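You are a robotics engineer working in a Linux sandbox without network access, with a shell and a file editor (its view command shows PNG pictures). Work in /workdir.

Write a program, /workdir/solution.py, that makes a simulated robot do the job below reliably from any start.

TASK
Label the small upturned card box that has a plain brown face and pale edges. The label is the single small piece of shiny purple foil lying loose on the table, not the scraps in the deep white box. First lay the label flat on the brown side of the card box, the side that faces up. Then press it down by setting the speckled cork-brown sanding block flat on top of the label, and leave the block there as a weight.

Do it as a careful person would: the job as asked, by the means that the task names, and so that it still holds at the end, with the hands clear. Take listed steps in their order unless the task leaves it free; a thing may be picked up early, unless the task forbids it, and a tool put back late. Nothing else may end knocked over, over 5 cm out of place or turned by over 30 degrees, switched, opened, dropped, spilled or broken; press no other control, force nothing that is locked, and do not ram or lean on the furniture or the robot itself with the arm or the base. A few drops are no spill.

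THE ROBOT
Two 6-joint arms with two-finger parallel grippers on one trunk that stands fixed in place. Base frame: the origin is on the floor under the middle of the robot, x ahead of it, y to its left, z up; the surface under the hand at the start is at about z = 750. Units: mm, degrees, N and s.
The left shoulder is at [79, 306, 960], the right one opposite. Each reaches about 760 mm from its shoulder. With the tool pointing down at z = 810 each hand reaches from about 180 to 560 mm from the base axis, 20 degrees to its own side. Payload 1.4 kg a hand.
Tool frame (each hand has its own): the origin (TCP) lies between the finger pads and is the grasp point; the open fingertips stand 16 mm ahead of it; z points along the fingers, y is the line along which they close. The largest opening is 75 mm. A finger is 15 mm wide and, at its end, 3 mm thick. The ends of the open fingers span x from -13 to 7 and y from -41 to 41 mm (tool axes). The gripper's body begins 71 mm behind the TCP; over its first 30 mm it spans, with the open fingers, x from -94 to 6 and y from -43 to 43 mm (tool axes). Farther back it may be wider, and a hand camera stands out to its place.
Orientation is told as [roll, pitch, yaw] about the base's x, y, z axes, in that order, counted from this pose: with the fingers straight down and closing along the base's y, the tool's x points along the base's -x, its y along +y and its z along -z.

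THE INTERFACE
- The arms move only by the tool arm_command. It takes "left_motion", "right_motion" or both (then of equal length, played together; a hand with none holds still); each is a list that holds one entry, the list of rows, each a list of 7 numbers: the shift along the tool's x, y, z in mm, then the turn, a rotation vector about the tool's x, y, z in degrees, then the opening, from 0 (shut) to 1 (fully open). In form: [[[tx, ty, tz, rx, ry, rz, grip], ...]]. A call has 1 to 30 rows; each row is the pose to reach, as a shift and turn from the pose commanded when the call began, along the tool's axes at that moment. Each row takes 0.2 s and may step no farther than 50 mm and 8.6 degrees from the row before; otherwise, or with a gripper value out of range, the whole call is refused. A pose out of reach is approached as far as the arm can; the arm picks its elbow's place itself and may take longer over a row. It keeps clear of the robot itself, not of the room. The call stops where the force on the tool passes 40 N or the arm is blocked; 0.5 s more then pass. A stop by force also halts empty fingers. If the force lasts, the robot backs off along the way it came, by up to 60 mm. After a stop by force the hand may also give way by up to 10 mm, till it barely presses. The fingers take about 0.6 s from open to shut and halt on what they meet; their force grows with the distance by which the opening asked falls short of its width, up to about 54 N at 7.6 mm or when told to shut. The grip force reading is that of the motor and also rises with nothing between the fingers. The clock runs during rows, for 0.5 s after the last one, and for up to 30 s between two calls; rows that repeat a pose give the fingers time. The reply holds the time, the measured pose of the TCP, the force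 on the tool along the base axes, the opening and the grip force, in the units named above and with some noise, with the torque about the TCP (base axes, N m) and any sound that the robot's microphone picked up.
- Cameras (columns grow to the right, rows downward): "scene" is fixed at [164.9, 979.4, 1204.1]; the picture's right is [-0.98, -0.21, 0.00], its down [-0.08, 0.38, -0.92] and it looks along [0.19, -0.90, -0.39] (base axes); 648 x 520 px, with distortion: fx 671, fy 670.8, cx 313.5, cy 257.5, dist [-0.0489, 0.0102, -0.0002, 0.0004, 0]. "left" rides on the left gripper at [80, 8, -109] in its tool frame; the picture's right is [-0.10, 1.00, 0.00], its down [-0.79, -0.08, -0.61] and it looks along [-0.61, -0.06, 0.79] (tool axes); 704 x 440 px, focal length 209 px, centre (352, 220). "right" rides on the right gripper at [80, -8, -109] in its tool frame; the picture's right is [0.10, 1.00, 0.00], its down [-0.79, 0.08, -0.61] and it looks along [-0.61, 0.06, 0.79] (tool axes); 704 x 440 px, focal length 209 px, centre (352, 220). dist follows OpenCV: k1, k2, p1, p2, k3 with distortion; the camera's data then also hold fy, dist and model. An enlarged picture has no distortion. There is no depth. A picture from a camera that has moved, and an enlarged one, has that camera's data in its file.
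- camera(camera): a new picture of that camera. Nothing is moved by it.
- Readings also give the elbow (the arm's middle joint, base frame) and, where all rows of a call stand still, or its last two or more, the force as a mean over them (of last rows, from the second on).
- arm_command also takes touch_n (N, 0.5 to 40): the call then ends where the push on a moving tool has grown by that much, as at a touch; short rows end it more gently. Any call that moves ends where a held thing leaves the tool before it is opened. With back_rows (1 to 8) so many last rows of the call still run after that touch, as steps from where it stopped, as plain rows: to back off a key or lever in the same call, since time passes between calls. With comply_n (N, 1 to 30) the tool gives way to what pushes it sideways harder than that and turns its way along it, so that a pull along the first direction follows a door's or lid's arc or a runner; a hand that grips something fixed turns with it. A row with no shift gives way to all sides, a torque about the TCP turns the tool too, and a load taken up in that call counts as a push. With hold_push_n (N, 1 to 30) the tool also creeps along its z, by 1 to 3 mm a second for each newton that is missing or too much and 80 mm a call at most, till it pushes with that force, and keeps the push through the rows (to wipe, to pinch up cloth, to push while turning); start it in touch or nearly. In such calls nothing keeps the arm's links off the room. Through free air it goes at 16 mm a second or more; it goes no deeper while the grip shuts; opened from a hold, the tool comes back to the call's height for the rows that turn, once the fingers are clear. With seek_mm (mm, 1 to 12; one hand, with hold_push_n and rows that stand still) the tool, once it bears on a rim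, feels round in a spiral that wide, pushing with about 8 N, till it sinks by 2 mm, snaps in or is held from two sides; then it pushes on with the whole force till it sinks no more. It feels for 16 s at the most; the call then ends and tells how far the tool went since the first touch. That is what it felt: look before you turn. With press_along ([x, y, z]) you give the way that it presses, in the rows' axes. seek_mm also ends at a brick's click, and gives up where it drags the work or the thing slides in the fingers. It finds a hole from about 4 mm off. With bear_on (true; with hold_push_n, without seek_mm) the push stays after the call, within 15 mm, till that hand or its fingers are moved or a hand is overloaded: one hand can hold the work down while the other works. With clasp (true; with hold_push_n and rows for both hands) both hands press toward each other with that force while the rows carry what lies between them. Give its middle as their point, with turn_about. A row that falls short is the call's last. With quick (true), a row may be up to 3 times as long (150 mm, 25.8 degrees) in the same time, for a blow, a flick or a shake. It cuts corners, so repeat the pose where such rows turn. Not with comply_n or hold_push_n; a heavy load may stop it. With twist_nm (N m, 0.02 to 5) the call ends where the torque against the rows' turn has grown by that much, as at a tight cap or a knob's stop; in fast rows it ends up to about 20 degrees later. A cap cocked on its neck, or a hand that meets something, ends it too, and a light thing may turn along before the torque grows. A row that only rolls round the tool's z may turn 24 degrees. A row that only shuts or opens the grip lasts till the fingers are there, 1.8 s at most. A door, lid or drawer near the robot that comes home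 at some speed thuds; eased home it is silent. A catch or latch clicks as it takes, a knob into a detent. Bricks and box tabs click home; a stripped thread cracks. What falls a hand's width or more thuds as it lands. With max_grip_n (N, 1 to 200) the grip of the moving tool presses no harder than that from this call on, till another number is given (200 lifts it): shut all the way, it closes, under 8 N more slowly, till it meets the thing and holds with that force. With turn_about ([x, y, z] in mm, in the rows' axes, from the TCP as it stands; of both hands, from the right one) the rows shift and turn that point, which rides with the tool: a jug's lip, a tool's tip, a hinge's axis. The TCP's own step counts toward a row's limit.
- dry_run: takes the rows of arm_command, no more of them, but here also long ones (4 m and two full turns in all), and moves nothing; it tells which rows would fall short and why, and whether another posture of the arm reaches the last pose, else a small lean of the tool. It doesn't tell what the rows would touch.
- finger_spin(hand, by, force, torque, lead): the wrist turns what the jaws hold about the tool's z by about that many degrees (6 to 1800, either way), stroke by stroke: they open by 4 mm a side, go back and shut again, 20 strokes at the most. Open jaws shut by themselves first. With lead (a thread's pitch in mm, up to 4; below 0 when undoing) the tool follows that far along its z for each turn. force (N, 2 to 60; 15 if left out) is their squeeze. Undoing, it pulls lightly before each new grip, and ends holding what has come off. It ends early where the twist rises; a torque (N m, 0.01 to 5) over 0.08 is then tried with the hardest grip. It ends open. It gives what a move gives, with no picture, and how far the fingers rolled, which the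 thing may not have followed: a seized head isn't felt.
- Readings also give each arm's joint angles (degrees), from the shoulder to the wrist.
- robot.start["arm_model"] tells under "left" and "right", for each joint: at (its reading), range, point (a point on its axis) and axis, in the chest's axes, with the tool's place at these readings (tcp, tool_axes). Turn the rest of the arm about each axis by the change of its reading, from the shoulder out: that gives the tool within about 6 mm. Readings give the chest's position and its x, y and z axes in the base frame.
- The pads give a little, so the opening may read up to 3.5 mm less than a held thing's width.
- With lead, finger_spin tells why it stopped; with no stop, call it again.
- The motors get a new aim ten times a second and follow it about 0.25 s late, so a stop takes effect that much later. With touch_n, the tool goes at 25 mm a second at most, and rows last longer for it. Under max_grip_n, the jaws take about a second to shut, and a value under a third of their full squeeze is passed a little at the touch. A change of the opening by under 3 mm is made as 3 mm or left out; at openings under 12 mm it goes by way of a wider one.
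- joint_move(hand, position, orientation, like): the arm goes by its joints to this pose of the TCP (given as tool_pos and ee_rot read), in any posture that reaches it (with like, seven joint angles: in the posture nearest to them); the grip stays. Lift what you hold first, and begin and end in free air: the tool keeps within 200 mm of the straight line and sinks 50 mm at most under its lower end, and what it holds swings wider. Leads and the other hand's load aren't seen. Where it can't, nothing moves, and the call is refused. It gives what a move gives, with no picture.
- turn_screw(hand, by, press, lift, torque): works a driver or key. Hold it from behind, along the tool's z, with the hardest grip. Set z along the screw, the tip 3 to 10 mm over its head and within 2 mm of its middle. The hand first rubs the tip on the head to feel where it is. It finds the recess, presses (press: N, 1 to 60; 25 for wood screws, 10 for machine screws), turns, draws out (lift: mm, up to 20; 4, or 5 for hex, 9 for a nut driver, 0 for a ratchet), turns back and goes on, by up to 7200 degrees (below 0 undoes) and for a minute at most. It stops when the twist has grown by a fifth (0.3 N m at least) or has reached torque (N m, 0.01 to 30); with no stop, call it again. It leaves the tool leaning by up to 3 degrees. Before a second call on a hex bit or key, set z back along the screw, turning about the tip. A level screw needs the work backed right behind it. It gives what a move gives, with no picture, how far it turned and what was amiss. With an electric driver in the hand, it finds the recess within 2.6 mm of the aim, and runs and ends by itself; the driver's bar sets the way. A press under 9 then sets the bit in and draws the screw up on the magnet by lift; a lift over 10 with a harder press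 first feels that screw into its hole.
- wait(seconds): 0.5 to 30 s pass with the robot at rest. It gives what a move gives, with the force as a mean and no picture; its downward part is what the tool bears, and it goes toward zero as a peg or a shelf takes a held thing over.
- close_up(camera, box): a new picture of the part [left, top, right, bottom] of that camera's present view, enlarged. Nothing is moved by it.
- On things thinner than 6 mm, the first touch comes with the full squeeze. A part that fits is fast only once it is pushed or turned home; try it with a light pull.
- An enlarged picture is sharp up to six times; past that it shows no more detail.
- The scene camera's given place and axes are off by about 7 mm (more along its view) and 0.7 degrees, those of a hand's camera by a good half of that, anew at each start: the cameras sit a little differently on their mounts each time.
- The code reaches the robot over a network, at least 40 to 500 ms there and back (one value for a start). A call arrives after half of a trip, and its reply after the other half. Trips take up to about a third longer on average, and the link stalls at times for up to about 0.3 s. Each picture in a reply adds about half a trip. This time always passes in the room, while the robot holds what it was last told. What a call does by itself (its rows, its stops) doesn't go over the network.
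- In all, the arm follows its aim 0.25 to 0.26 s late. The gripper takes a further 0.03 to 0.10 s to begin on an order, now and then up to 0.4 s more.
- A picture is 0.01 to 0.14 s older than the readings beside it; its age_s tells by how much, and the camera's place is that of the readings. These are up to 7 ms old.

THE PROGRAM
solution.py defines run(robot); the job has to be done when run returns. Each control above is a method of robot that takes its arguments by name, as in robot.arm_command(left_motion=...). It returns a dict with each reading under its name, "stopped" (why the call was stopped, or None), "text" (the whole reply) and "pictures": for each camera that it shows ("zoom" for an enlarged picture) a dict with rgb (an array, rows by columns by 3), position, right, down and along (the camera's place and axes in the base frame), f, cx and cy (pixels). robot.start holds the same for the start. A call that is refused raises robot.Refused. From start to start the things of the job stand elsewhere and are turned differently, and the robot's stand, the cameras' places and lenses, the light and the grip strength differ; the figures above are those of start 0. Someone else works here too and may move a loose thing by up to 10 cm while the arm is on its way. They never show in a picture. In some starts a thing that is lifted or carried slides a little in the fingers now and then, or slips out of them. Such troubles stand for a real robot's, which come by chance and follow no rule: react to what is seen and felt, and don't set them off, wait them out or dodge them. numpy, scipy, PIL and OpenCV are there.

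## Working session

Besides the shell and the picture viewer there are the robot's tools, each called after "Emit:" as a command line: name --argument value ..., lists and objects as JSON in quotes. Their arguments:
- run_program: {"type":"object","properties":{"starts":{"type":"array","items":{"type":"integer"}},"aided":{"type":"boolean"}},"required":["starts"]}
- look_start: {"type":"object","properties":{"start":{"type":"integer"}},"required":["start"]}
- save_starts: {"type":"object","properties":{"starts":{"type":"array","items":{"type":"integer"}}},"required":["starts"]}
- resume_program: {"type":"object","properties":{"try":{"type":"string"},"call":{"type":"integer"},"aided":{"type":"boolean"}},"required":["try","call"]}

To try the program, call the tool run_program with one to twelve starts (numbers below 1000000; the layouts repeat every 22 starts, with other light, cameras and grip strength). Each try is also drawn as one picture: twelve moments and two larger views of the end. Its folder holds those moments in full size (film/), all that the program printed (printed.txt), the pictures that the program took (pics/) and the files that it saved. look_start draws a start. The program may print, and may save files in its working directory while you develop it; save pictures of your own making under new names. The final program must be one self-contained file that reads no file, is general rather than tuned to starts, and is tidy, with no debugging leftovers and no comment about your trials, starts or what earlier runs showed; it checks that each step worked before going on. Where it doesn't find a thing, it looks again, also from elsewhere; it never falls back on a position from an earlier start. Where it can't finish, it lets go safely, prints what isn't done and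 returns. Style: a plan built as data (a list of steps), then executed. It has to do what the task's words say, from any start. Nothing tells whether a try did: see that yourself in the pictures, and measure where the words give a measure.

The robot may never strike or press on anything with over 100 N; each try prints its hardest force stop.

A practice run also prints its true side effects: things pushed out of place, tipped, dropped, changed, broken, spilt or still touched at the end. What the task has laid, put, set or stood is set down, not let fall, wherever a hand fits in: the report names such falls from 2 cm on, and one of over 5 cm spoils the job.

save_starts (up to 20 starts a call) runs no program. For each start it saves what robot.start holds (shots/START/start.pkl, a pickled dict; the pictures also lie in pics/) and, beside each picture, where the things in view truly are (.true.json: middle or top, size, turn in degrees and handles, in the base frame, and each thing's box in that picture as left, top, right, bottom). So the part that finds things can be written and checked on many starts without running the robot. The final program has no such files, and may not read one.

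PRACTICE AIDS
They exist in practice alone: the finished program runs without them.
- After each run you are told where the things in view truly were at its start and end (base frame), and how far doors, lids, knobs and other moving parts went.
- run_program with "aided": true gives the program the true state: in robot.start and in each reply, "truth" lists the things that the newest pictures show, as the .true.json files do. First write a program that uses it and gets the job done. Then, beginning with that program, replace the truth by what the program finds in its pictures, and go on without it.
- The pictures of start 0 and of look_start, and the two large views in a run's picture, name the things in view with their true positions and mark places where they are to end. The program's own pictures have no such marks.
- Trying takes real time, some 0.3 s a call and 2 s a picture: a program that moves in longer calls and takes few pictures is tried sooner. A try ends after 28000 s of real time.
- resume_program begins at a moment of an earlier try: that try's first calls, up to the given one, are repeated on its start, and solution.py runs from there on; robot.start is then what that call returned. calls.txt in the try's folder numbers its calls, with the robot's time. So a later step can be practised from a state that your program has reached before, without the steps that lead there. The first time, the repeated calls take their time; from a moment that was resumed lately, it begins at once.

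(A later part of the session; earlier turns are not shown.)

```bash
cd /workdir && wc -l src/*.py && cat src/a_head.py src/b_arm.py
```

```text
  135 src/a_head.py
  322 src/b_arm.py
  341 src/c_vision.py
  549 src/d_job.py
 1347 total
"""Label the upturned card box with the purple foil and weigh the label down with the sanding block.

The left hand does the job. The right hand only brings a thing nearer if the left cannot reach it.
Lengths are in mm and angles in degrees, in the base frame unless said otherwise.
"""
from collections import namedtuple
from contextlib import contextmanager

import cv2
import numpy as np
from scipy.spatial.transform import Rotation

Thing = namedtuple("Thing", "name length width height")
Place = namedtuple("Place", "xy yaw z")  # middle, direction of the long side, height of what it lies on
Hold = namedtuple("Hold", "offset turn below")  # a thing's place as seen from the fingertips that hold it

BOX = Thing("card box", 120.0, 92.0, 69.0)
BLOCK = Thing("sanding block", 110.0, 62.0, 30.0)
LABEL = Thing("label", 68.0, 48.0, 6.0)
PALE_EDGE = 2.0  # width of the rim round the box's brown face

TABLE_Z = 750.0
BOX_TOP = TABLE_Z + BOX.height
TRAVEL_Z = BOX_TOP + 45.0
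WORK_AREA = np.array([[130.0, -420.0], [670.0, 660.0]])

OPEN, SHUT = 75.0, 0.4  # openings; with the foil between them the fingers stay wider than SHUT
TIP_AHEAD = 16.0  # from the TCP to the ends of the fingers


class Setback(Exception):
    """A step did not have the effect that it should have had."""


# ---------------------------------------------------------------- geometry

def rotation(vector):
    return Rotation.from_rotvec(vector, degrees=True).as_matrix()


def rotation_vector(matrix):
    return Rotation.from_matrix(matrix).as_rotvec(degrees=True)


def spin(angle):
    return rotation([0.0, 0.0, angle])


def pointing_down(yaw, pitch=0.0, roll=0.0):
    """Tool axes. The camera looks along `yaw`; a pitch swings the fingers that way, a roll lifts the left one."""
    return spin(yaw) @ rotation([roll, 0.0, 0.0]) @ rotation([0.0, -pitch, 0.0]) @ np.diag([-1.0, 1.0, -1.0])


def axes_of(picture):
    return Rotation.from_matrix(np.column_stack([picture[key] for key in ("right", "down", "along")])).as_matrix()


def direction(angle):
    return np.array([np.cos(np.radians(angle)), np.sin(np.radians(angle))])


def bearing(vector):
    return np.degrees(np.arctan2(vector[1], vector[0]))


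def wrap(angle, period=360.0):
    return (angle + period / 2) % period - period / 2


def distance(a, b):
    return float(np.linalg.norm(np.subtract(a, b)))


def rectangle(place, length, width, height=0.0):
    """Corners of a level rectangle that lies `height` above a place."""
    along, across = direction(place.yaw) * length / 2, direction(place.yaw + 90) * width / 2
    return np.array([[*(place.xy + i * along + j * across), place.z + height]
                     for i, j in ((1, 1), (-1, 1), (-1, -1), (1, -1))])


def cuboid(thing, place):
    return np.vstack([rectangle(place, thing.length, thing.width, h) for h in (thing.height, 0.0)])


def offset_in(place, xy):
    """Points as seen from a place: along and across its long side."""
    return (np.asarray(xy) - place.xy) @ spin(place.yaw)[:2, :2]


def moved(place, offset, turn=0.0):
    """The place that lies at this offset from another, in the other's own axes."""
    return Place(place.xy + spin(place.yaw)[:2, :2] @ offset, place.yaw + turn, place.z)


def carried(place, before, after):
    """Where a thing is once the rectangle on which it lies has gone from one place to another."""
    after = Place(after.xy, before.yaw + wrap(after.yaw - before.yaw, 180), place.z)
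    return moved(after, offset_in(before, place.xy), place.yaw - before.yaw)


def held_place(hand, hold):
    return moved(hand, hold.offset, hold.turn)._replace(z=hand.z - hold.below)


def hand_place(place, hold, near_yaw):
    """Where the fingertips are when they hold a thing at this place; of the two yaws, the nearer one."""
    yaw = near_yaw + wrap(place.yaw - hold.turn - near_yaw, 180)
    return moved(Place(place.xy, yaw, place.z + hold.below), np.negative(hold.offset))


def hold_of(hand, place):
    return Hold(offset_in(hand, place.xy), place.yaw - hand.yaw, hand.z - place.z)


def above(place, height=0.0):
    return np.array([*place.xy, place.z + height])


def hull(points):
    return points[cv2.convexHull(points.astype(np.float32), returnPoints=False)[:, 0]]


def beyond(polygon, points):
    """Signed distance of each point from each side of a convex polygon, positive outside."""
    sides = np.roll(polygon, -1, axis=0) - polygon
    normals = sides[:, ::-1] * [1, -1] / np.linalg.norm(sides, axis=1)[:, None]
    normals *= np.sign(((polygon - polygon.mean(axis=0)) * normals).sum(axis=1))[:, None]
    return points @ normals.T - (polygon * normals).sum(axis=1)


def gap(one, other):
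    """Room between two convex polygons; negative where they overlap."""
    return max(beyond(one, other).min(axis=0).max(), beyond(other, one).min(axis=0).max())


# ---------------------------------------------------------------- arms

class Linkage:
    """Forward and inverse kinematics of one arm, up to the point between its fingertips."""

    # kept from each joint's ends; an arm whose elbow is almost straight follows its rows badly
    MARGINS = np.array([[3.0, -3.0], [3.0, -3.0], [39.0, -18.0], [2.0, -2.0], [3.0, -3.0], [4.0, -4.0]])

    def __init__(self, model, chest):
        self.used = [i for i, (low, high) in enumerate(model["range"]) if high > low]
        self.home = np.array(model["at"])[self.used]
        self.range = np.array(model["range"])[self.used] + self.MARGINS
        self.points = np.array(model["point"])[self.used] + chest
        axes = np.array(model["axis"])[self.used]
        self.axes = axes / np.linalg.norm(axes, axis=1)[:, None]
        self.tool = Rotation.from_matrix(np.transpose(model["tool_axes"])).as_matrix()
        self.tip = np.array(model["tcp"]) + chest + TIP_AHEAD * self.tool[:, 2]
        self.foot = self.points[0, :2]

    def _chain(self, joints):
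        turn, shift, axes, points = np.eye(3), np.zeros(3), [], []
        for axis, point, own in zip(self.axes, self.points, rotation(self.axes * (joints - self.home)[:, None])):
            axes.append(turn @ axis)
            points.append(turn @ point + shift)
            turn, shift = turn @ own, shift + turn @ (point - own @ point)
        return turn @ self.tip + shift, turn @ self.tool, np.array(axes), np.array(points)

    def pose(self, joints):
        return self._chain(joints)[:2]

    def heading(self, joints):
        """Bearing of the upright plane in which the arm bends."""
        return joints[0] * self.axes[0, 2]

    def solve(self, position, axes, seed):
        """Joint angles for a pose, or None if the arm has none."""
        joints = np.array(seed, float)
        for _ in range(40):
            at, facing, joint_axes, points = self._chain(joints)
            error = np.r_[position - at, rotation_vector(axes @ facing.T)]
            if np.abs(error).max() < 1e-3:
                return wrap(joints)
            jacobian = np.vstack([np.radians(np.cross(joint_axes, at - points)).T, joint_axes.T])
            step = np.linalg.lstsq(jacobian, error, rcond=None)[0]
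            joints += step * min(1.0, 25.0 / np.abs(step).max())
        return None

    def allows(self, joints):
        return joints is not None and bool(((joints > self.range[:, 0]) & (joints < self.range[:, 1])).all())


# How far a hand's bias may change between two pictures: mostly, at worst, and as it seems when its load slides.
DRIFT, JUMP, SLIDING = (0.3, 0.3, 1.2), (1.0, 1.0, 4.0), (3.0, 3.0, 15.0)


class Calibration:
    """How a hand and its camera truly lie against the readings, learnt from the hand's own pictures."""

    def __init__(self, picture, position, axes):
        self.bias = np.zeros(3)  # lean about the arm's heading, lean across it, height
        self.spread = np.diag([3.0, 3.5, 5.0]) ** 2
        self.twist, self.twist_spread = 0.0, 4.0 ** 2  # turn about the vertical
        self.sightings = {}
        self.nominal_mount = axes.T @ (picture["position"] - position)
        self.mount_shifts = []
        self.camera_axes = axes.T @ axes_of(picture)

    @property
    def mount(self):
        return self.nominal_mount + (np.median(self.mount_shifts, axis=0) if self.mount_shifts else 0.0)

    def error(self, heading, bias=None):
        """Shift, and turn about the fingertips, that lead from a read pose to the true one."""
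        bias = self.bias if bias is None else bias
        return np.array([0.0, 0.0, bias[2]]), spin(self.twist) @ rotation(spin(heading) @ [bias[0], bias[1], 0.0])

    def learn_height(self, read_z, true_z):
        gain = self.spread[:, 2] / (self.spread[2, 2] + DRIFT[2] ** 2)
        self.bias = self.bias + gain * (true_z - read_z - self.bias[2])
        self.spread = self.spread - np.outer(gain, self.spread[2])
        self.bias[2] = true_z - read_z

    def learn_twist(self, thing, hand_xy, place):
        """A thing that stays put must seem to move against the hand; any angle between the two is the twist."""
        seen = spin(-self.twist)[:2, :2] @ (place.xy - hand_xy)
        now = hand_xy, seen, place.yaw - self.twist
        before = self.sightings.setdefault(thing, now)
        moved, seemed = hand_xy - before[0], before[1] - seen
        span = np.linalg.norm(moved)
        if span < 50 and abs(np.linalg.norm(seemed) - span) < 8:
            return
        self.sightings[thing] = now
        if abs(np.linalg.norm(seemed) - span) < 5 + 0.04 * span and abs(wrap(now[2] - before[2], 180)) < 3:
            noise = np.degrees(4.0 / span) ** 2 + 1.0
            surprise = wrap(bearing(moved) - bearing(seemed) - self.twist)
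            if surprise ** 2 < 9 * (self.twist_spread + noise):
                gain = self.twist_spread / (self.twist_spread + noise)
                self.twist += gain * surprise
                self.twist_spread *= 1 - gain


class Arm:
    """One arm with its fingers pointing down. Its poses are the calibrated ones of the point between the tips."""

    FAST, CARRY, SLOW, CREEP = 36.0, 22.0, 10.0, 5.0  # largest step of a row
    NEAREST = 205.0  # least x of the fingertips
    FRICTION = np.array([0.2, 0.7, 0.42, 0.32, 0.15, 0.32])  # how far a joint trails its aim
    SAG = np.array([0.0, -0.1, 0.1, -0.1, 0.0, -0.05])
    STIFFNESS = 350.0  # push of the soft arm for each mm that it is held up, times its reach
    LEVEL = -0.6  # roll at which the two fingertips bear about alike

    def __init__(self, robot, side):
        self.robot, self.side = robot, side
        self.linkage = Linkage(robot.start["arm_model"][side], np.array(robot.start["chest position"]))
        self._take(robot.start)
        self.aim = self.joints.copy()
        self.opening, self.pitch, self.roll = OPEN, 0.0, self.LEVEL
        self.roll_step = 0.0
        self.grasp = None  # how it holds its load
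        self.white = None
        self.calibration = Calibration(robot.start["pictures"][side], *self.linkage.pose(self.joints))

    def _read(self, position, axes, coarse):
        fine = self.linkage.solve(position, axes, coarse)
        self.joints = coarse if fine is None else fine

    def _take(self, reply):
        axes = Rotation.from_euler("xyz", reply[f"{self.side}_ee_rot"], degrees=True).as_matrix() @ pointing_down(0)
        self._read(reply[f"{self.side}_tool_pos"] + TIP_AHEAD * axes[:, 2], axes,
                   np.array(reply[f"{self.side}_joint angles"])[self.linkage.used])
        self.width = reply[f"{self.side}_grip_width"]

    def pose(self, joints=None, bias=None):
        joints = self.joints if joints is None else joints
        position, axes = self.linkage.pose(joints)
        shift, turn = self.calibration.error(self.linkage.heading(joints), bias)
        return position + shift, turn @ axes

    @property
    def position(self):
        return self.pose()[0]

    @property
    def yaw(self):
        position, axes = self.pose()
        return self._unwound(position, bearing(axes[:, 1]) - 90)

    @property
    def place(self):
        return Place(self.position[:2], self.yaw, self.position[2])

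    @property
    def load(self):
        return self.grasp and self.grasp.thing

    @property
    def hold(self):
        return self.grasp and self.grasp.hold

    @property
    def travel_z(self):
        """Height at which the hand and its load pass over the box and what lies on it."""
        return TRAVEL_Z + (0.0 if self.load is None else self.hold.below + self.grasp.droop)

    def heading(self, position):
        return bearing(position[:2] - self.linkage.foot)

    def _unwound(self, position, yaw):
        """The yaw as the wrist reaches it, counted on from the arm's heading."""
        return self.heading(position) + wrap(yaw - self.heading(position))

    def _solve(self, position, axes, seed):
        for _ in range(2):
            if seed is not None:
                shift, turn = self.calibration.error(self.linkage.heading(seed))
                seed = self.linkage.solve(position - shift, turn.T @ axes, seed)
        return seed

    def reaches(self, position, yaw, pitch=None):
        """Whether the arm has this pose, with the hand and its camera clear of the robot's own stand."""
        ahead, aside = direction(yaw)
        if position[0] < self.NEAREST + 25 * abs(aside) + 70 * max(0.0, -ahead):
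            return False
        axes = pointing_down(yaw, self.pitch if pitch is None else pitch)
        return self.linkage.allows(self._solve(np.array(position, float), axes, self.linkage.home))

    def within_reach(self, position, yaw):
        """The position, drawn toward the middle of the arm's range as far as it has to be."""
        inward = np.r_[direction(bearing(self.linkage.foot + [300.0, 0.0] - position[:2])), 0.0]
        for back in np.arange(0.0, 300.0, 10.0):
            if self.reaches(position + back * inward, yaw):
                return position + back * inward
        raise Setback(f"the {self.side} arm cannot get near {np.round(position)}")

    def _play(self, aims, openings):
        """Send joint aims as rows of tool poses."""
        for first in range(0, len(aims), 30):
            position, axes = self.linkage.pose(self.aim)
            rows = []
            for aim, opening in zip(aims[first:first + 30], openings[first:first + 30]):
                to, facing = self.linkage.pose(aim)
                shift = to - position - TIP_AHEAD * (facing - axes)[:, 2]
                rows.append(np.r_[axes.T @ shift, rotation_vector(axes.T @ facing), opening / OPEN].tolist())
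            reply = self.robot.arm_command(**{f"{self.side}_motion": [rows]})
            self._take(reply)
            self.aim, self.opening = aim, opening
            if reply["stopped"]:
                self.aim = self.joints.copy()
                raise Setback(f"the {self.side} arm was stopped: {reply['stopped']}")
            if "out of reach" in reply["text"]:
                self.aim = min(aims, key=lambda aim: distance(aim, self.joints))
                raise Setback(f"the {self.side} arm fell short of a pose")

    def move(self, position, yaw=None, pace=FAST):
        """Go in a straight line, leading each joint by as much as it trails; tell the joint angles of the goal."""
        goal, (start, axes), start_yaw = np.array(position, float), self.pose(), self.yaw
        turn = 0.0 if yaw is None else self._unwound(goal, yaw) - start_yaw
        lean = rotation_vector(axes @ pointing_down(start_yaw, self.pitch, self.roll).T)
        swing = abs(turn) + np.linalg.norm(lean)
        count = int(np.ceil(1.5 * max(distance(start, goal) / pace, swing / min(6.5, pace / 4), 1.0)))
        lead = np.clip(self.aim - self.joints - self.SAG, -1.6 * self.FRICTION, 1.6 * self.FRICTION)
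        joints, anchor, slack = self.joints, self.joints, self.joints + self.SAG + lead
        aims = list(np.linspace(self.aim, slack, 1 + int(np.abs(slack - self.aim).max() / 2.5))[1:])
        for share in np.linspace(0, 1, count + 1)[1:]:
            share = share * share * (3 - 2 * share)
            facing = rotation((1 - share) * lean) @ pointing_down(start_yaw + share * turn, self.pitch, self.roll)
            joints = self._solve(start + share * (goal - start), facing, joints)
            if joints is None:
                raise Setback(f"the {self.side} arm cannot reach {np.round(goal)}")
            way = np.sign(joints - anchor) * (np.abs(joints - anchor) > 0.06)
            lead = np.where(way != 0, way * np.maximum(self.FRICTION, way * lead * (count < 5)), lead)
            anchor = np.where(way != 0, joints, anchor)
            aims.append(joints + self.SAG + lead)
        self._play(aims + aims[-1:], [self.opening] * (len(aims) + 1))
        return joints

    def _fly(self, position, yaw, pace):
        """Move through free air, where a large error can only mean that the robot's aim is not the one kept here."""
        joints = self.move(self.within_reach(position, yaw), yaw, pace)
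        (goal, facing), (at, axes) = self.pose(joints), self.pose()
        if distance(at, goal) > 6 or np.linalg.norm(rotation_vector(axes @ facing.T)) > 2:
            self.aim = self.aim + self.joints - joints

    def rise(self):
        here = self.place
        if here.z < self.travel_z - 6:
            self._fly([*here.xy, self.travel_z], here.yaw, self.CARRY)

    def travel(self, position, yaw, upright=False):
        """Rise, then go as near as the arm can to a position at the height of travel or over it."""
        self.rise()
        if upright and self.load is None:
            self.pitch = 0.0
        self._fly([*position[:2], max(position[2], self.travel_z)], yaw, self.CARRY if self.load else self.FAST)

    def settle(self, position, yaw, pace=SLOW):
        """Move, then correct if the readings are well off."""
        self.move(position, yaw, pace)
        for _ in range(2):
            if distance(self.position, position) > 4:
                self.move(position, yaw, self.SLOW)

    def touch_lightly(self, hand, search=14.0, step=1.5):
        """Sink at a place in small steps until the tips no longer keep up, which has to be near its height."""
        self.move(above(hand, search), hand.yaw, self.CREEP)
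        lead, lags = self.aim - self.joints, [0.0]
        position, axes = self.pose()
        for depth in np.arange(step, 2 * search, step):
            joints = self._solve(position - [0.0, 0.0, depth], axes, self.joints)
            self._play([joints + lead], [self.opening])
            lags.append(self.position[2] - (position[2] - depth))
            steps, rise = (3, 2.0) if depth < search - 4 else (2, 0.75)  # high up it takes more to be sure
            if lags[-1] - min(lags[-1 - steps:]) > rise * step:
                return
        raise Setback(f"the {self.side} hand did not touch down at the height of {hand.z:.0f}")

    def depth_for(self, hand, push):
        """How far below a surface the tips have to aim in order to push on it with about so many newtons."""
        return max(4.0, push * distance(hand.xy, self.linkage.foot) / self.STIFFNESS)

    def bear_down(self, hand, push, search=12.0):
        """Sink at a place until the tips stay so far above their aim that they push as hard as asked."""
        lag = self.depth_for(hand, push)
        for depth in np.arange(lag, lag + search, 2.5):
            self.move(above(hand, -depth), hand.yaw, self.CREEP)
            if self.position[2] > hand.z + search:
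                break
            if self.position[2] - (hand.z - depth) > lag:
                return
            hand = hand._replace(xy=self.position[:2])  # a sideways pull would tilt the hand
        raise Setback(f"the {self.side} hand did not come to bear at the height of {hand.z:.0f}")

    def ease(self, finger):
        """From the next move on, bear less on the left (1) or right (-1) finger; by less if it was the other last."""
        self.roll_step = finger * (0.3 if finger * self.roll_step < -0.1 else 0.55)
        self.roll = np.clip(self.roll + self.roll_step, -3.0, 2.0)

    @contextmanager
    def bearing_on(self, finger):
        """For a while, bear the harder on the left (1) or right (-1) finger."""
        roll, self.roll = self.roll, self.LEVEL - 0.8 * finger
        try:
            yield
        finally:
            self.roll = roll

    def grip(self, *openings):
        """Take the fingers through these openings, one after the other."""
        self._play([self.aim] * (len(openings) + 1), [*openings, openings[-1]])

    def let_go(self, *openings):
        self.grasp = None
        self.grip(*openings)

    def look(self):
        """A picture of the hand's camera, whose place also tells where the arm has come to rest."""
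        picture = self.robot.camera(camera=self.side)["pictures"][self.side]
        axes = axes_of(picture) @ self.calibration.camera_axes.T
        self._read(picture["position"] - axes @ self.calibration.nominal_mount, axes, self.joints)
        return View(self, picture)
```

```bash
cd /workdir && cat src/d_job.py
```

```text
# ---------------------------------------------------------------- handling

LIGHT, FIRM = 4.5, 14.0  # pushes, in N
PINCHES = 4 * [(5.0, 28.0)] + [(8.0, 28.0), (11.0, 31.0), (14.0, 36.0)]  # push and spread after so many misses
CORNER_SPREAD = 26.0  # opening with which one finger comes down on the label and the other beyond its corner
CORNER_AT = np.array([1.0, 3.0])  # where that corner is then: ahead of the tips' middle, and toward the outer finger
CORNER_MISSES = 2  # after so many the label is taken in its middle


def rub(arm, opening, offset):
    """Move the fingertips on the label, which lies at this offset. If it follows one alone, that one bears too hard."""
    travel = opening - arm.opening
    arm.grip(*np.linspace(arm.opening, opening, round(abs(travel) / 5) + 1)[1:])
    new_offset = label_offset(arm.look())
    if offset is not None and new_offset is not None:
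        arm.ease(np.clip(2 * (new_offset[1] - offset[1]) / travel, -1, 1))


def draw_out(arm, hand, opening):
    """Press firmly where the fingertips rest and part them, so that they draw the foil between them flat."""
    arm.bear_down(hand._replace(xy=arm.position[:2]), FIRM)
    rub(arm, opening, label_offset(arm.look()))


def corner_offset(sheet, hand):
    """How far the label's nearest corner lies from where it should be for a pinch by this hand."""
    outward = -np.sign(offset_in(hand, sheet.place.xy)[1])
    outline = offset_in(hand, sheet.outline)
    return outline[np.argmax(outward * outline[:, 1])] - CORNER_AT * [1, outward]


def press_tips(arm, hand, spread, push):
    arm.grip(spread)
    arm.move(above(hand, 14.0), hand.yaw, arm.SLOW)
    arm.bear_down(hand, push)
    arm.calibration.learn_height(arm.linkage.pose(arm.joints)[0][2], hand.z)


def check_pinch(job, arm, spread):
    job.label_smoothed, job.strokes = False, 0
    if arm.width < SHUT:
        job.missed_pinches += 1
        arm.grip(spread)
        raise Setback("the fingertips slid over the label")


def pinch_corner(job, arm, hand):
    """One fingertip draws a corner of the foil against the other, so that only this corner is bent."""
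    hand = moved(hand, corner_offset(job.sheet, hand))
    hold = hold_of(hand, job.sheet.place)
    inner = np.sign(hold.offset[1])
    with arm.bearing_on(inner):
        press_tips(arm, hand, CORNER_SPREAD, 5.0)
        arm.grip(*np.linspace(CORNER_SPREAD, 0.0, 6)[1:])
    check_pinch(job, arm, CORNER_SPREAD)
    return hold._replace(offset=hold.offset - [0.0, 8.0 * inner])


def drape_label(arm, hand):
    """Come down aslant, so that the hanging foil trails behind the fingers; then stroke its bent corner flat."""
    inner = np.sign(arm.hold.offset[1])
    hand = moved(hand, (0.0, -10.0 * inner))  # the stroke takes the label back by as much
    start = above(moved(hand, 1.8 * arm.hold.offset), HOVER + arm.grasp.droop)
    arm.move(arm.within_reach(start, hand.yaw), hand.yaw, arm.CARRY)
    arm.move(above(hand, 8.0), hand.yaw, arm.SLOW)
    arm.bear_down(hand, LIGHT)
    arm.let_go(6.0, 14.0)
    with arm.bearing_on(inner):
        arm.move(above(arm.place, 22.0), pace=arm.SLOW)
        hand = moved(hand._replace(xy=arm.position[:2]), (0.0, 18.0 * inner))
        arm.move(above(hand, 20.0), hand.yaw, arm.SLOW)
        arm.bear_down(hand, 7.0)
        arm.grip(19.0, 24.0, 29.0, 34.0, 39.0)


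def pinch_middle(job, arm, hand):
    """Press both fingertips on the foil and draw them together, so that they hold it by a low ridge."""
    push, spread = PINCHES[min(job.missed_pinches, len(PINCHES) - 1)]
    spread = max(16.0, spread - max(0.0, 0.9 * LABEL.length - job.sheet.length))  # less if it has a ridge already
    press_tips(arm, hand, spread, push)
    rub(arm, 0.0, offset_in(arm.place, hand.xy))
    check_pinch(job, arm, spread)
    return BY_MIDDLE.hold


def spread_label(arm, hand):
    arm.bear_down(hand, LIGHT)
    arm.let_go(6.0, 12.0)
    draw_out(arm, hand, 36.0)


def clasp_block(job, arm, hand):
    arm.move(above(hand), hand.yaw, arm.CREEP)
    if arm.position[2] > hand.z + 10:
        raise Setback("the fingers met something beside the sanding block")
    arm.grip(BLOCK.width + 6, BLOCK.width, BLOCK.width - 12)
    return BY_SIDES.hold._replace(below=arm.position[2] - job.places[BLOCK].z)


def release_block(arm, hand):
    """Let go at the first light touch: a push on the block would squeeze the foil out from under it."""
    arm.touch_lightly(hand)
    arm.let_go(OPEN)


# hover: the height from which the hand takes aim; opening: that of the fingers when they are down;
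# droop: how far the thing may sag below them; swing: how far the hand may be turned from the arm's heading
Grasp = namedtuple("Grasp", "thing hold hover opening droop swing cost take release measure")

BY_CORNERS = [Grasp(LABEL, Hold(CORNER_AT * [1, side] - [7.0 * side * end, 41.0 * side], 45.0 * end, 1.0),
                    36.0, CORNER_SPREAD, 55.0, 48.0, 0.0, pinch_corner, drape_label, label_hold)
              for side in (1, -1) for end in (1, -1)]
BY_MIDDLE = Grasp(LABEL, Hold((0.0, 0.0), 90.0, 1.0), 20.0, 34.0, 0.0, 180.0, 10.0,
                  pinch_middle, spread_label, label_hold)
BY_SIDES = Grasp(BLOCK, Hold((4.0, 0.0), 0.0, 10.0), 34.0, OPEN, 0.0, 180.0, 0.0,
                 clasp_block, release_block, block_hold)
Way = namedtuple("Way", "cost yaw pitch grasp")

PITCHES = np.arange(0.0, 25.0, 3.0)
EASY_PITCH = 12.0
HOVER = 30.0  # height at which a held thing waits for a last look
PARKING = {"left": (260.0, 340.0, 975.0), "right": (260.0, -330.0, 975.0)}
VANTAGE_POINTS = {"left": [(330.0, 230.0), (310.0, 420.0), (300.0, 60.0), (410.0, 300.0), (230.0, 250.0)],
                  "right": [(240.0, -120.0), (330.0, -240.0), (320.0, -80.0)]}
VANTAGE_Z = 950.0
MOST_SHIFT = 140.0  # a sighting farther from a thing's known place counts only once it has been missed there
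FLAT = 6 * [0.85] + 6 * [0.74]  # for each stroke in turn, the openness from which the label does not need it


def cheapest(ways):
    return min(filter(None, ways), key=lambda way: way.cost, default=None)


def face_of(box):
    return box._replace(z=BOX_TOP)


class Job:
    """The two arms, what is known of the three things, and the moves that the steps are made of."""

    def __init__(self, robot):
        self.left, self.right = Arm(robot, "left"), Arm(robot, "right")
        self.places = {}
        self.origins = []  # places from which things were taken
        self.parked = set()
        self.sheet = None  # the label as it was last seen lying
        self.label_smoothed, self.strokes, self.missed_pinches = False, 0, 0
        for arm in (self.right, self.left):
            self.note(View(arm, robot.start["pictures"][arm.side]))

    # looking

    def note(self, view):
        """Take in what a picture shows; tell the places of the things in it that are not held."""
        arm, seen, known = view.arm, {}, self.places.get
        if arm.load is not None:
            self.check_load(view)
            view.hide(arm.load, held_place(arm.place, arm.hold))
        held = (self.left.load, self.right.load)
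        stacked = BLOCK not in held and known(BOX) and find_block_on(view, known(BOX), known(BLOCK))
        if stacked:
            view.hide(BLOCK, stacked)
        seen[BOX] = find_solid(view, BOX, known(BOX))
        if BLOCK not in held:
            seen[BLOCK] = stacked or find_solid(view, BLOCK, known(BLOCK))
        sheet = LABEL not in held and find_label(view, seen[BOX] or known(BOX), known(LABEL))
        if sheet:
            seen[LABEL], self.sheet = sheet.place, sheet
        elif stacked and self.is_on_box(LABEL):
            seen[LABEL] = foil_beside(view, stacked)
        seen = {thing: place for thing, place in seen.items()
                if place and distance(place.xy, known(thing, place).xy) < MOST_SHIFT}
        for thing in filter(self.is_on_box, (LABEL, BLOCK)):
            self.places[thing] = carried(known(thing), known(BOX), seen.get(BOX, known(BOX)))
        self.places.update(seen)
        return seen

    def check_load(self, view):
        arm, thing = view.arm, view.arm.load
        hold = arm.grasp.measure(view)
        if hold is None:
            self.places[thing] = held_place(arm.place, arm.hold)._replace(z=TABLE_Z)  # the first place to look
            arm.let_go(OPEN)
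            raise Setback(f"the {thing.name} is not in the hand")
        arm.grasp = arm.grasp._replace(hold=hold)

    def look(self, arm):
        return self.note(arm.look())

    def use(self, arm):
        """Get the other hand out of the way."""
        self.park(self.right if arm is self.left else self.left)
        self.parked.discard(arm)
        return arm

    def park(self, arm):
        if arm not in self.parked:
            x, y, z = PARKING[arm.side]
            arm.travel([*arm.position[:2], z], arm.yaw)
            arm.travel([x, y, z], 0.0, upright=True)
            self.parked.add(arm)

    def survey(self, arm, xy):
        """Look over the table from high up."""
        self.use(arm).travel([*xy, VANTAGE_Z], arm.heading(np.array(xy)), upright=True)
        view = arm.look()
        self.note(view)
        return view

    def locate(self, thing):
        """The thing's last known place; if there is none, both hands search the table."""
        for arm in (self.left, self.right):
            for xy in VANTAGE_POINTS[arm.side]:
                if thing not in self.places:
                    self.survey(arm, xy)
        if thing not in self.places:
            raise Setback(f"the {thing.name} is nowhere to be seen")
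        return self.places[thing]

    def viewpoints(self, arm, thing, yaw):
        """Where to hold the hand to see a thing, best first. A block in the hand hides what is right below it."""
        place = self.locate(thing)
        offsets = [(25.0, -110.0), (25.0, 110.0), (110.0, 0.0)] if arm.load is BLOCK else [(25.0, 0.0), (70.0, 0.0)]
        yaws = [arm.heading(place.xy)] if yaw is None else [yaw, arm.heading(place.xy)]
        z = max(TRAVEL_Z, place.z + thing.height + 70)
        points = [moved(Place(place.xy, yaw, z), offset) for yaw in yaws for offset in offsets]
        if arm.load is BLOCK:  # it hangs low, so it rather stays on the side from which it comes
            origin = self.origins[-1].xy
            points.sort(key=lambda point: distance(point.xy, origin) > distance(place.xy, origin) + 45)
        return [point for point in points if arm.reaches(above(point), point.yaw)] or points

    def inspect(self, arm, thing, yaw=None):
        """Measure a thing's place from near by. If it is not there, search for it and try again."""
        for _ in range(3):
            place = self.locate(thing)
            for point in self.viewpoints(arm, thing, yaw)[:2]:
                self.use(arm).travel(above(point), point.yaw, upright=True)
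                seen = self.look(arm).get(thing)
                if seen:
                    break
            if seen is None:
                del self.places[thing]
            elif distance(seen.xy, place.xy) < 45:
                return seen
        raise Setback(f"the {thing.name} is not where it seemed to be")

    # reaching

    def room_for(self, grasp, hand):
        """The least gap between the other things and a hand that is down at its place; it widens toward its body."""
        gaps = [100.0]
        for other in {BOX, BLOCK} & set(self.places) - {grasp.thing}:
            height = self.places[other].z + other.height - hand.z
            if height > 0:
                length, width = 20 + 1.15 * height, grasp.opening + 12 + 0.85 * height
                body = rectangle(moved(hand, (length / 2 - 10, 0.0)), length, width)
                gaps.append(gap(body[:, :2], rectangle(self.places[other], other.length, other.width)[:, :2]))
        return min(gaps)

    def way_to(self, arm, grasp, place, pitches=PITCHES, swing=180.0):
        """The yaw and pitch that suit the hand best for a thing at a place, or None if it cannot get there."""
        heading, ways = arm.heading(place.xy), []
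        first = hand_place(place, grasp.hold, heading).yaw
        for yaw in (first, first + 180):
            hand = hand_place(place, grasp.hold, yaw)
            room = self.room_for(grasp, hand)
            off_box = place.z == BOX_TOP and not lies_on(self.places[BOX], hand.xy, 4.0)
            if room < -20 or off_box or abs(wrap(yaw - heading)) > swing:
                continue
            for pitch in pitches:
                if all(arm.reaches(above(hand, height), yaw, pitch) for height in (grasp.hover + grasp.droop, -10.0)):
                    cost = grasp.cost + pitch + abs(wrap(yaw - heading + 15)) / 100 + max(0.0, 20 - room) ** 2 / 25
                    ways.append(Way(cost, yaw, pitch, grasp))
                    break
        return cheapest(ways)

    def ways_to_label(self, arm):
        """A whole corner is the best hold, if the left hand can lay the label on the box with it."""
        place = self.places[LABEL]
        yield self.way_to(arm, BY_MIDDLE, place)
        for grasp in BY_CORNERS if self.missed_pinches < CORNER_MISSES else ():
            way = self.way_to(arm, grasp, place, swing=grasp.swing)
            if way and (arm is self.right or BOX in self.places and self.way_to(arm, grasp, face_of(self.places[BOX]))):
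                fault = np.linalg.norm(corner_offset(self.sheet, hand_place(place, grasp.hold, way.yaw)))
                yield way._replace(cost=way.cost + max(0.0, fault - 6))

    def way_to_pick(self, arm, thing):
        """The block stays level only if the hand keeps its pitch, so that has to do for the way to the label too."""
        if thing is LABEL:
            return cheapest(self.ways_to_label(arm))
        onward = arm is self.left and self.is_on_box(LABEL) and self.way_to(arm, BY_SIDES, self.places[LABEL])
        return self.way_to(arm, BY_SIDES, self.places[BLOCK], PITCHES[PITCHES >= (onward.pitch if onward else 0)])

    def yaw_to_put(self, arm, place):
        """How to turn the hand for a place. If it cannot get there with its present hold, it gives that hold up."""
        thing = arm.load
        way = self.way_to(arm, arm.grasp, place, [arm.pitch, *(PITCHES if thing is LABEL else ())])
        if way is None:
            self.put_aside(arm)
            raise Setback(f"the {arm.side} hand cannot bring the {thing.name} to {np.round(place.xy)}")
        arm.pitch = way.pitch
        return way.yaw

    def hover_over(self, arm, thing, way):
        """Bring the open hand to rest just over a thing, by sight; tell the hand's place for the grasp."""
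        if way is None:
            raise Setback(f"the {arm.side} hand cannot get at the {thing.name}")
        grasp, place = way.grasp, self.places[thing]
        hand = hand_place(place, grasp.hold, way.yaw)
        arm.pitch = way.pitch
        arm.travel(above(hand, grasp.hover), hand.yaw)
        for _ in range(4):
            arm.settle(above(hand, grasp.hover), hand.yaw, arm.CARRY)
            seen = self.look(arm).get(thing)
            if seen is None or distance(seen.xy, place.xy) > 25 or abs(wrap(seen.yaw - place.yaw, 180)) > 20:
                raise Setback(f"the {thing.name} has gone from under the hand")
            hand = hand_place(seen, grasp.hold, hand.yaw)
            if distance(hand.xy, arm.position[:2]) < 5 and abs(wrap(hand.yaw - arm.yaw)) < 5:
                return hand
        raise Setback(f"the hand does not come to rest over the {thing.name}")

    def pick(self, arm, thing):
        """Take a thing from where it lies, lift it and see that it is held."""
        self.inspect(arm, thing)
        way = self.way_to_pick(arm, thing)
        hand = self.hover_over(arm, thing, way)
        arm.grasp = way.grasp._replace(hold=way.grasp.take(self, arm, hand))
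        self.origins.append(self.places.pop(thing))
        arm.move(above(arm.place, 20.0), pace=arm.CREEP)
        arm.rise()
        self.look(arm)

    def put(self, arm, place, yaw):
        """Lower the held thing until it rests at a place, let go and lift the hand away."""
        thing, hand, before = arm.load, hand_place(place, arm.hold, yaw), dict(self.places)
        if distance(arm.position[:2], hand.xy) > 60:
            arm.travel(above(hand), hand.yaw)
        arm.settle(above(hand, HOVER + arm.grasp.droop), hand.yaw)
        for other, seen in self.look(arm).items():
            if other is BOX and place.z == BOX_TOP and distance(seen.xy, before[BOX].xy) > 12:
                raise Setback("the card box has been moved")
        arm.grasp.release(arm, hand_place(place, arm.hold, yaw))
        self.places[thing] = place
        self.withdraw(arm, thing)

    def stroke_label(self, arm, edge):
        """Draw the label flat along an edge (1, -1), or else slide it to the middle of the box."""
        hand = self.hover_over(arm, LABEL, self.way_to(arm, BY_MIDDLE, self.inspect(arm, LABEL)))
        hand = moved(hand, (edge * (self.sheet.width / 2 - 11), 0.0))
        arm.grip(np.clip(self.sheet.length - 28, 14.0, 34.0))
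        arm.bear_down(hand, LIGHT)
        if edge:
            draw_out(arm, hand, arm.opening + 20)
        else:
            goal = hand._replace(xy=hand.xy + 1.3 * (self.places[BOX].xy - self.places[LABEL].xy))
            arm.move(above(goal, -arm.depth_for(goal, LIGHT)), hand.yaw, arm.CREEP)
        self.withdraw(arm, LABEL)
        self.inspect(arm, LABEL, hand.yaw)

    def withdraw(self, arm, thing):
        arm.move(above(arm.place, thing.height + 8), pace=arm.CREEP)
        arm.rise()
        arm.grip(OPEN)

    def free_places(self, arm, reachers, views, count=20, cell=5.0):
        """Places for the held thing, on bare cloth among the known things and near these arms; the best first."""
        grid = table_grid(cell)
        bare = sum(view.sample(np.where(view.cloth, 1, -1) * ~view.hidden, grid, TABLE_Z) for view in views) > 0.5
        room = cell * cv2.distanceTransform(grown(shrunk(grown(bare, 1), 2), 1).astype(np.uint8), cv2.DIST_L2, 5)
        known = np.array([place.xy for place in (*self.origins, *self.places.values())])
        on_table = ((grid > known.min(axis=0) - 25) & (grid < known.max(axis=0) + 25)).all(axis=-1)
        far = np.max([np.linalg.norm(grid - other.linkage.foot, axis=-1) for other in reachers], axis=0)
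        merit = np.where(on_table & (room > arm.load.length / 2 + 10),
                         np.minimum(room, 90.0) - 0.5 * np.maximum(far - 420, 0), -np.inf)
        for _ in range(count):
            index = np.unravel_index(merit.argmax(), merit.shape)
            if merit[index] == -np.inf:
                return
            yield Place(grid[index], np.mean([other.heading(grid[index]) for other in reachers]) + arm.hold.turn,
                        TABLE_Z)
            merit[np.linalg.norm(grid - grid[index], axis=-1) < 20] = -np.inf

    def put_aside(self, arm, *others):
        """Set what a hand holds on the table, where the other arms reach it too, or else back where it came from."""
        thing, views = arm.load, []
        if thing is None:
            return
        plain = BY_MIDDLE if thing is LABEL else BY_SIDES
        for xy in VANTAGE_POINTS[arm.side]:
            views.append(self.survey(arm, xy))
            for place in self.free_places(arm, (arm, *others), views):
                way = self.way_to(arm, arm.grasp, place, [arm.pitch])
                if way and all(self.way_to(other, plain, place, [0.0, EASY_PITCH]) for other in others):
                    return self.put(arm, place, way.yaw)
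        way = self.way_to(arm, arm.grasp, self.origins[-1], [arm.pitch])
        self.put(arm, self.origins[-1], way.yaw if way else arm.yaw)

    def regain(self, arm):
        """After a setback: lift the hand and see what it still holds."""
        if arm.load is not None:
            self.check_load(arm.look())
        arm.rise()
        if arm.load is None and arm.opening < OPEN:
            arm.grip(OPEN)

    # what has been achieved

    def is_on_box(self, thing):
        return BOX in self.places and thing in self.places and self.places[thing].z == BOX_TOP

    def box_is_free(self):
        return BOX in self.places and not self.is_on_box(BLOCK)

    def is_at_hand(self, thing):
        """Whether both hands are free and the left one is well placed to take the thing."""
        if thing not in self.places or self.left.load or self.right.load:
            return False
        left, right = (self.way_to_pick(arm, thing) for arm in (self.left, self.right))
        return bool(left) and left.pitch <= max(EASY_PITCH, right.pitch if right else np.inf)

    def label_is_laid(self):
        return self.is_on_box(LABEL) and self.label_smoothed and lies_on(self.places[BOX], self.places[LABEL].xy, 26.0)

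    def block_is_set(self):
        """Whether the block stands well within the box's rim and covers the label."""
        if not (self.label_is_laid() and self.is_on_box(BLOCK)):
            return False
        box, block, label = (self.places[thing] for thing in (BOX, BLOCK, LABEL))
        return lies_on(box, block.xy, 20.0) and bool((np.abs(offset_in(block, label.xy)) < [20.0, 12.0]).all())


# ---------------------------------------------------------------- the steps

def find_box(job):
    job.inspect(job.left, BOX)


def free_box(job):
    """A block that has come to stand amiss on the box is lifted off again."""
    if job.is_on_box(BLOCK):
        job.pick(job.left, BLOCK)


def bring_near(job, thing):
    """If a thing lies too far off for the left hand, the right one sets it down between the two."""
    job.put_aside(job.left)
    if job.right.load is None:
        xy = job.locate(thing).xy
        if job.is_at_hand(thing):
            return
        arm = min(job.left, job.right, key=lambda arm: distance(arm.linkage.foot, xy))
        shift = distance(job.inspect(arm, thing).xy, xy)
        if job.is_at_hand(thing) and (arm is job.left or shift > 30):  # the two hands' sightings differ a little
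            return
        job.pick(job.right, thing)
    job.put_aside(job.right, job.left)
    job.inspect(job.right, thing)


def pick_up(job, thing):
    job.pick(job.left, thing)


def lay_label(job):
    arm = job.left
    yaw = job.yaw_to_put(arm, face_of(job.locate(BOX)))
    face = face_of(job.inspect(arm, BOX, yaw))
    job.put(arm, face, job.yaw_to_put(arm, face))
    job.inspect(arm, LABEL)


def smooth_label(job):
    """Draw out what is left of the ridge at either edge of the label, and keep it in the middle of the box."""
    job.put_aside(job.left)
    for _ in range(2 * len(FLAT)):
        if distance(job.locate(LABEL).xy, job.locate(BOX).xy) > 14:
            job.stroke_label(job.left, 0)
        elif job.strokes < len(FLAT) and job.sheet.openness < FLAT[job.strokes]:
            job.strokes += 1
            job.stroke_label(job.left, 1 if job.strokes % 2 else -1)
    if job.sheet.openness < FLAT[-1]:
        print("The label keeps a crease that stroking does not take out.")
    job.label_smoothed = True


def weigh_down(job):
    arm = job.left
    label = job.inspect(arm, LABEL, job.yaw_to_put(arm, job.places[LABEL]))
    if not job.label_is_laid():
        raise Setback("the label no longer lies in the middle of the box")
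    job.put(arm, label, job.yaw_to_put(arm, label))
    job.inspect(arm, BLOCK, arm.yaw)


def clear_hands(job):
    job.park(job.left)
    job.park(job.right)


Step = namedtuple("Step", "name action arguments achieved")

PLAN = [
    Step("find the card box", find_box, (), lambda job: BOX in job.places),
    Step("have its brown face free", free_box, (), Job.box_is_free),
    Step("bring the label within reach", bring_near, (LABEL,),
         lambda job: job.box_is_free() and job.is_at_hand(LABEL)),
    Step("pick up the label", pick_up, (LABEL,), lambda job: job.left.load is LABEL),
    Step("lay the label on the box", lay_label, (), lambda job: job.box_is_free() and job.is_on_box(LABEL)),
    Step("smooth the label out", smooth_label, (), lambda job: job.box_is_free() and job.label_is_laid()),
    Step("bring the block within reach", bring_near, (BLOCK,),
         lambda job: job.box_is_free() and job.label_is_laid() and job.is_at_hand(BLOCK)),
    Step("pick up the block", pick_up, (BLOCK,), lambda job: job.label_is_laid() and job.left.load is BLOCK),
    Step("set the block on the label", weigh_down, (), Job.block_is_set),
    Step("take the hands clear", clear_hands, (), lambda job: job.block_is_set() and len(job.parked) == 2),
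]
MOST_SETBACKS = 12


def succeeds(robot, name, action, *arguments):
    try:
        action(*arguments)
        return True
    except (Setback, robot.Refused) as trouble:
        print(f"{name}: {trouble}")
        return False


def carry_out(step, job):
    step.action(job, *step.arguments)
    if not step.achieved(job):
        raise Setback("the check afterwards failed")


def run(robot):
    job, index, setbacks = Job(robot), 0, 0
    arms = (job.left, job.right)
    while index < len(PLAN) and setbacks <= MOST_SETBACKS:
        if not succeeds(robot, PLAN[index].name, carry_out, PLAN[index], job):
            setbacks += 1
            for arm in arms:
                succeeds(robot, "recover", job.regain, arm)
        index = max((i + 1 for i, step in enumerate(PLAN) if step.achieved(job)), default=0)
    if index == len(PLAN):
        print("Done: the label lies on the box, under the sanding block.")
        return
    for arm in arms:
        succeeds(robot, "put down what is held", job.put_aside, arm)
        succeeds(robot, "take the hand clear", job.park, arm)
    print("Not done:", "; ".join(step.name for step in PLAN[index:]))
```

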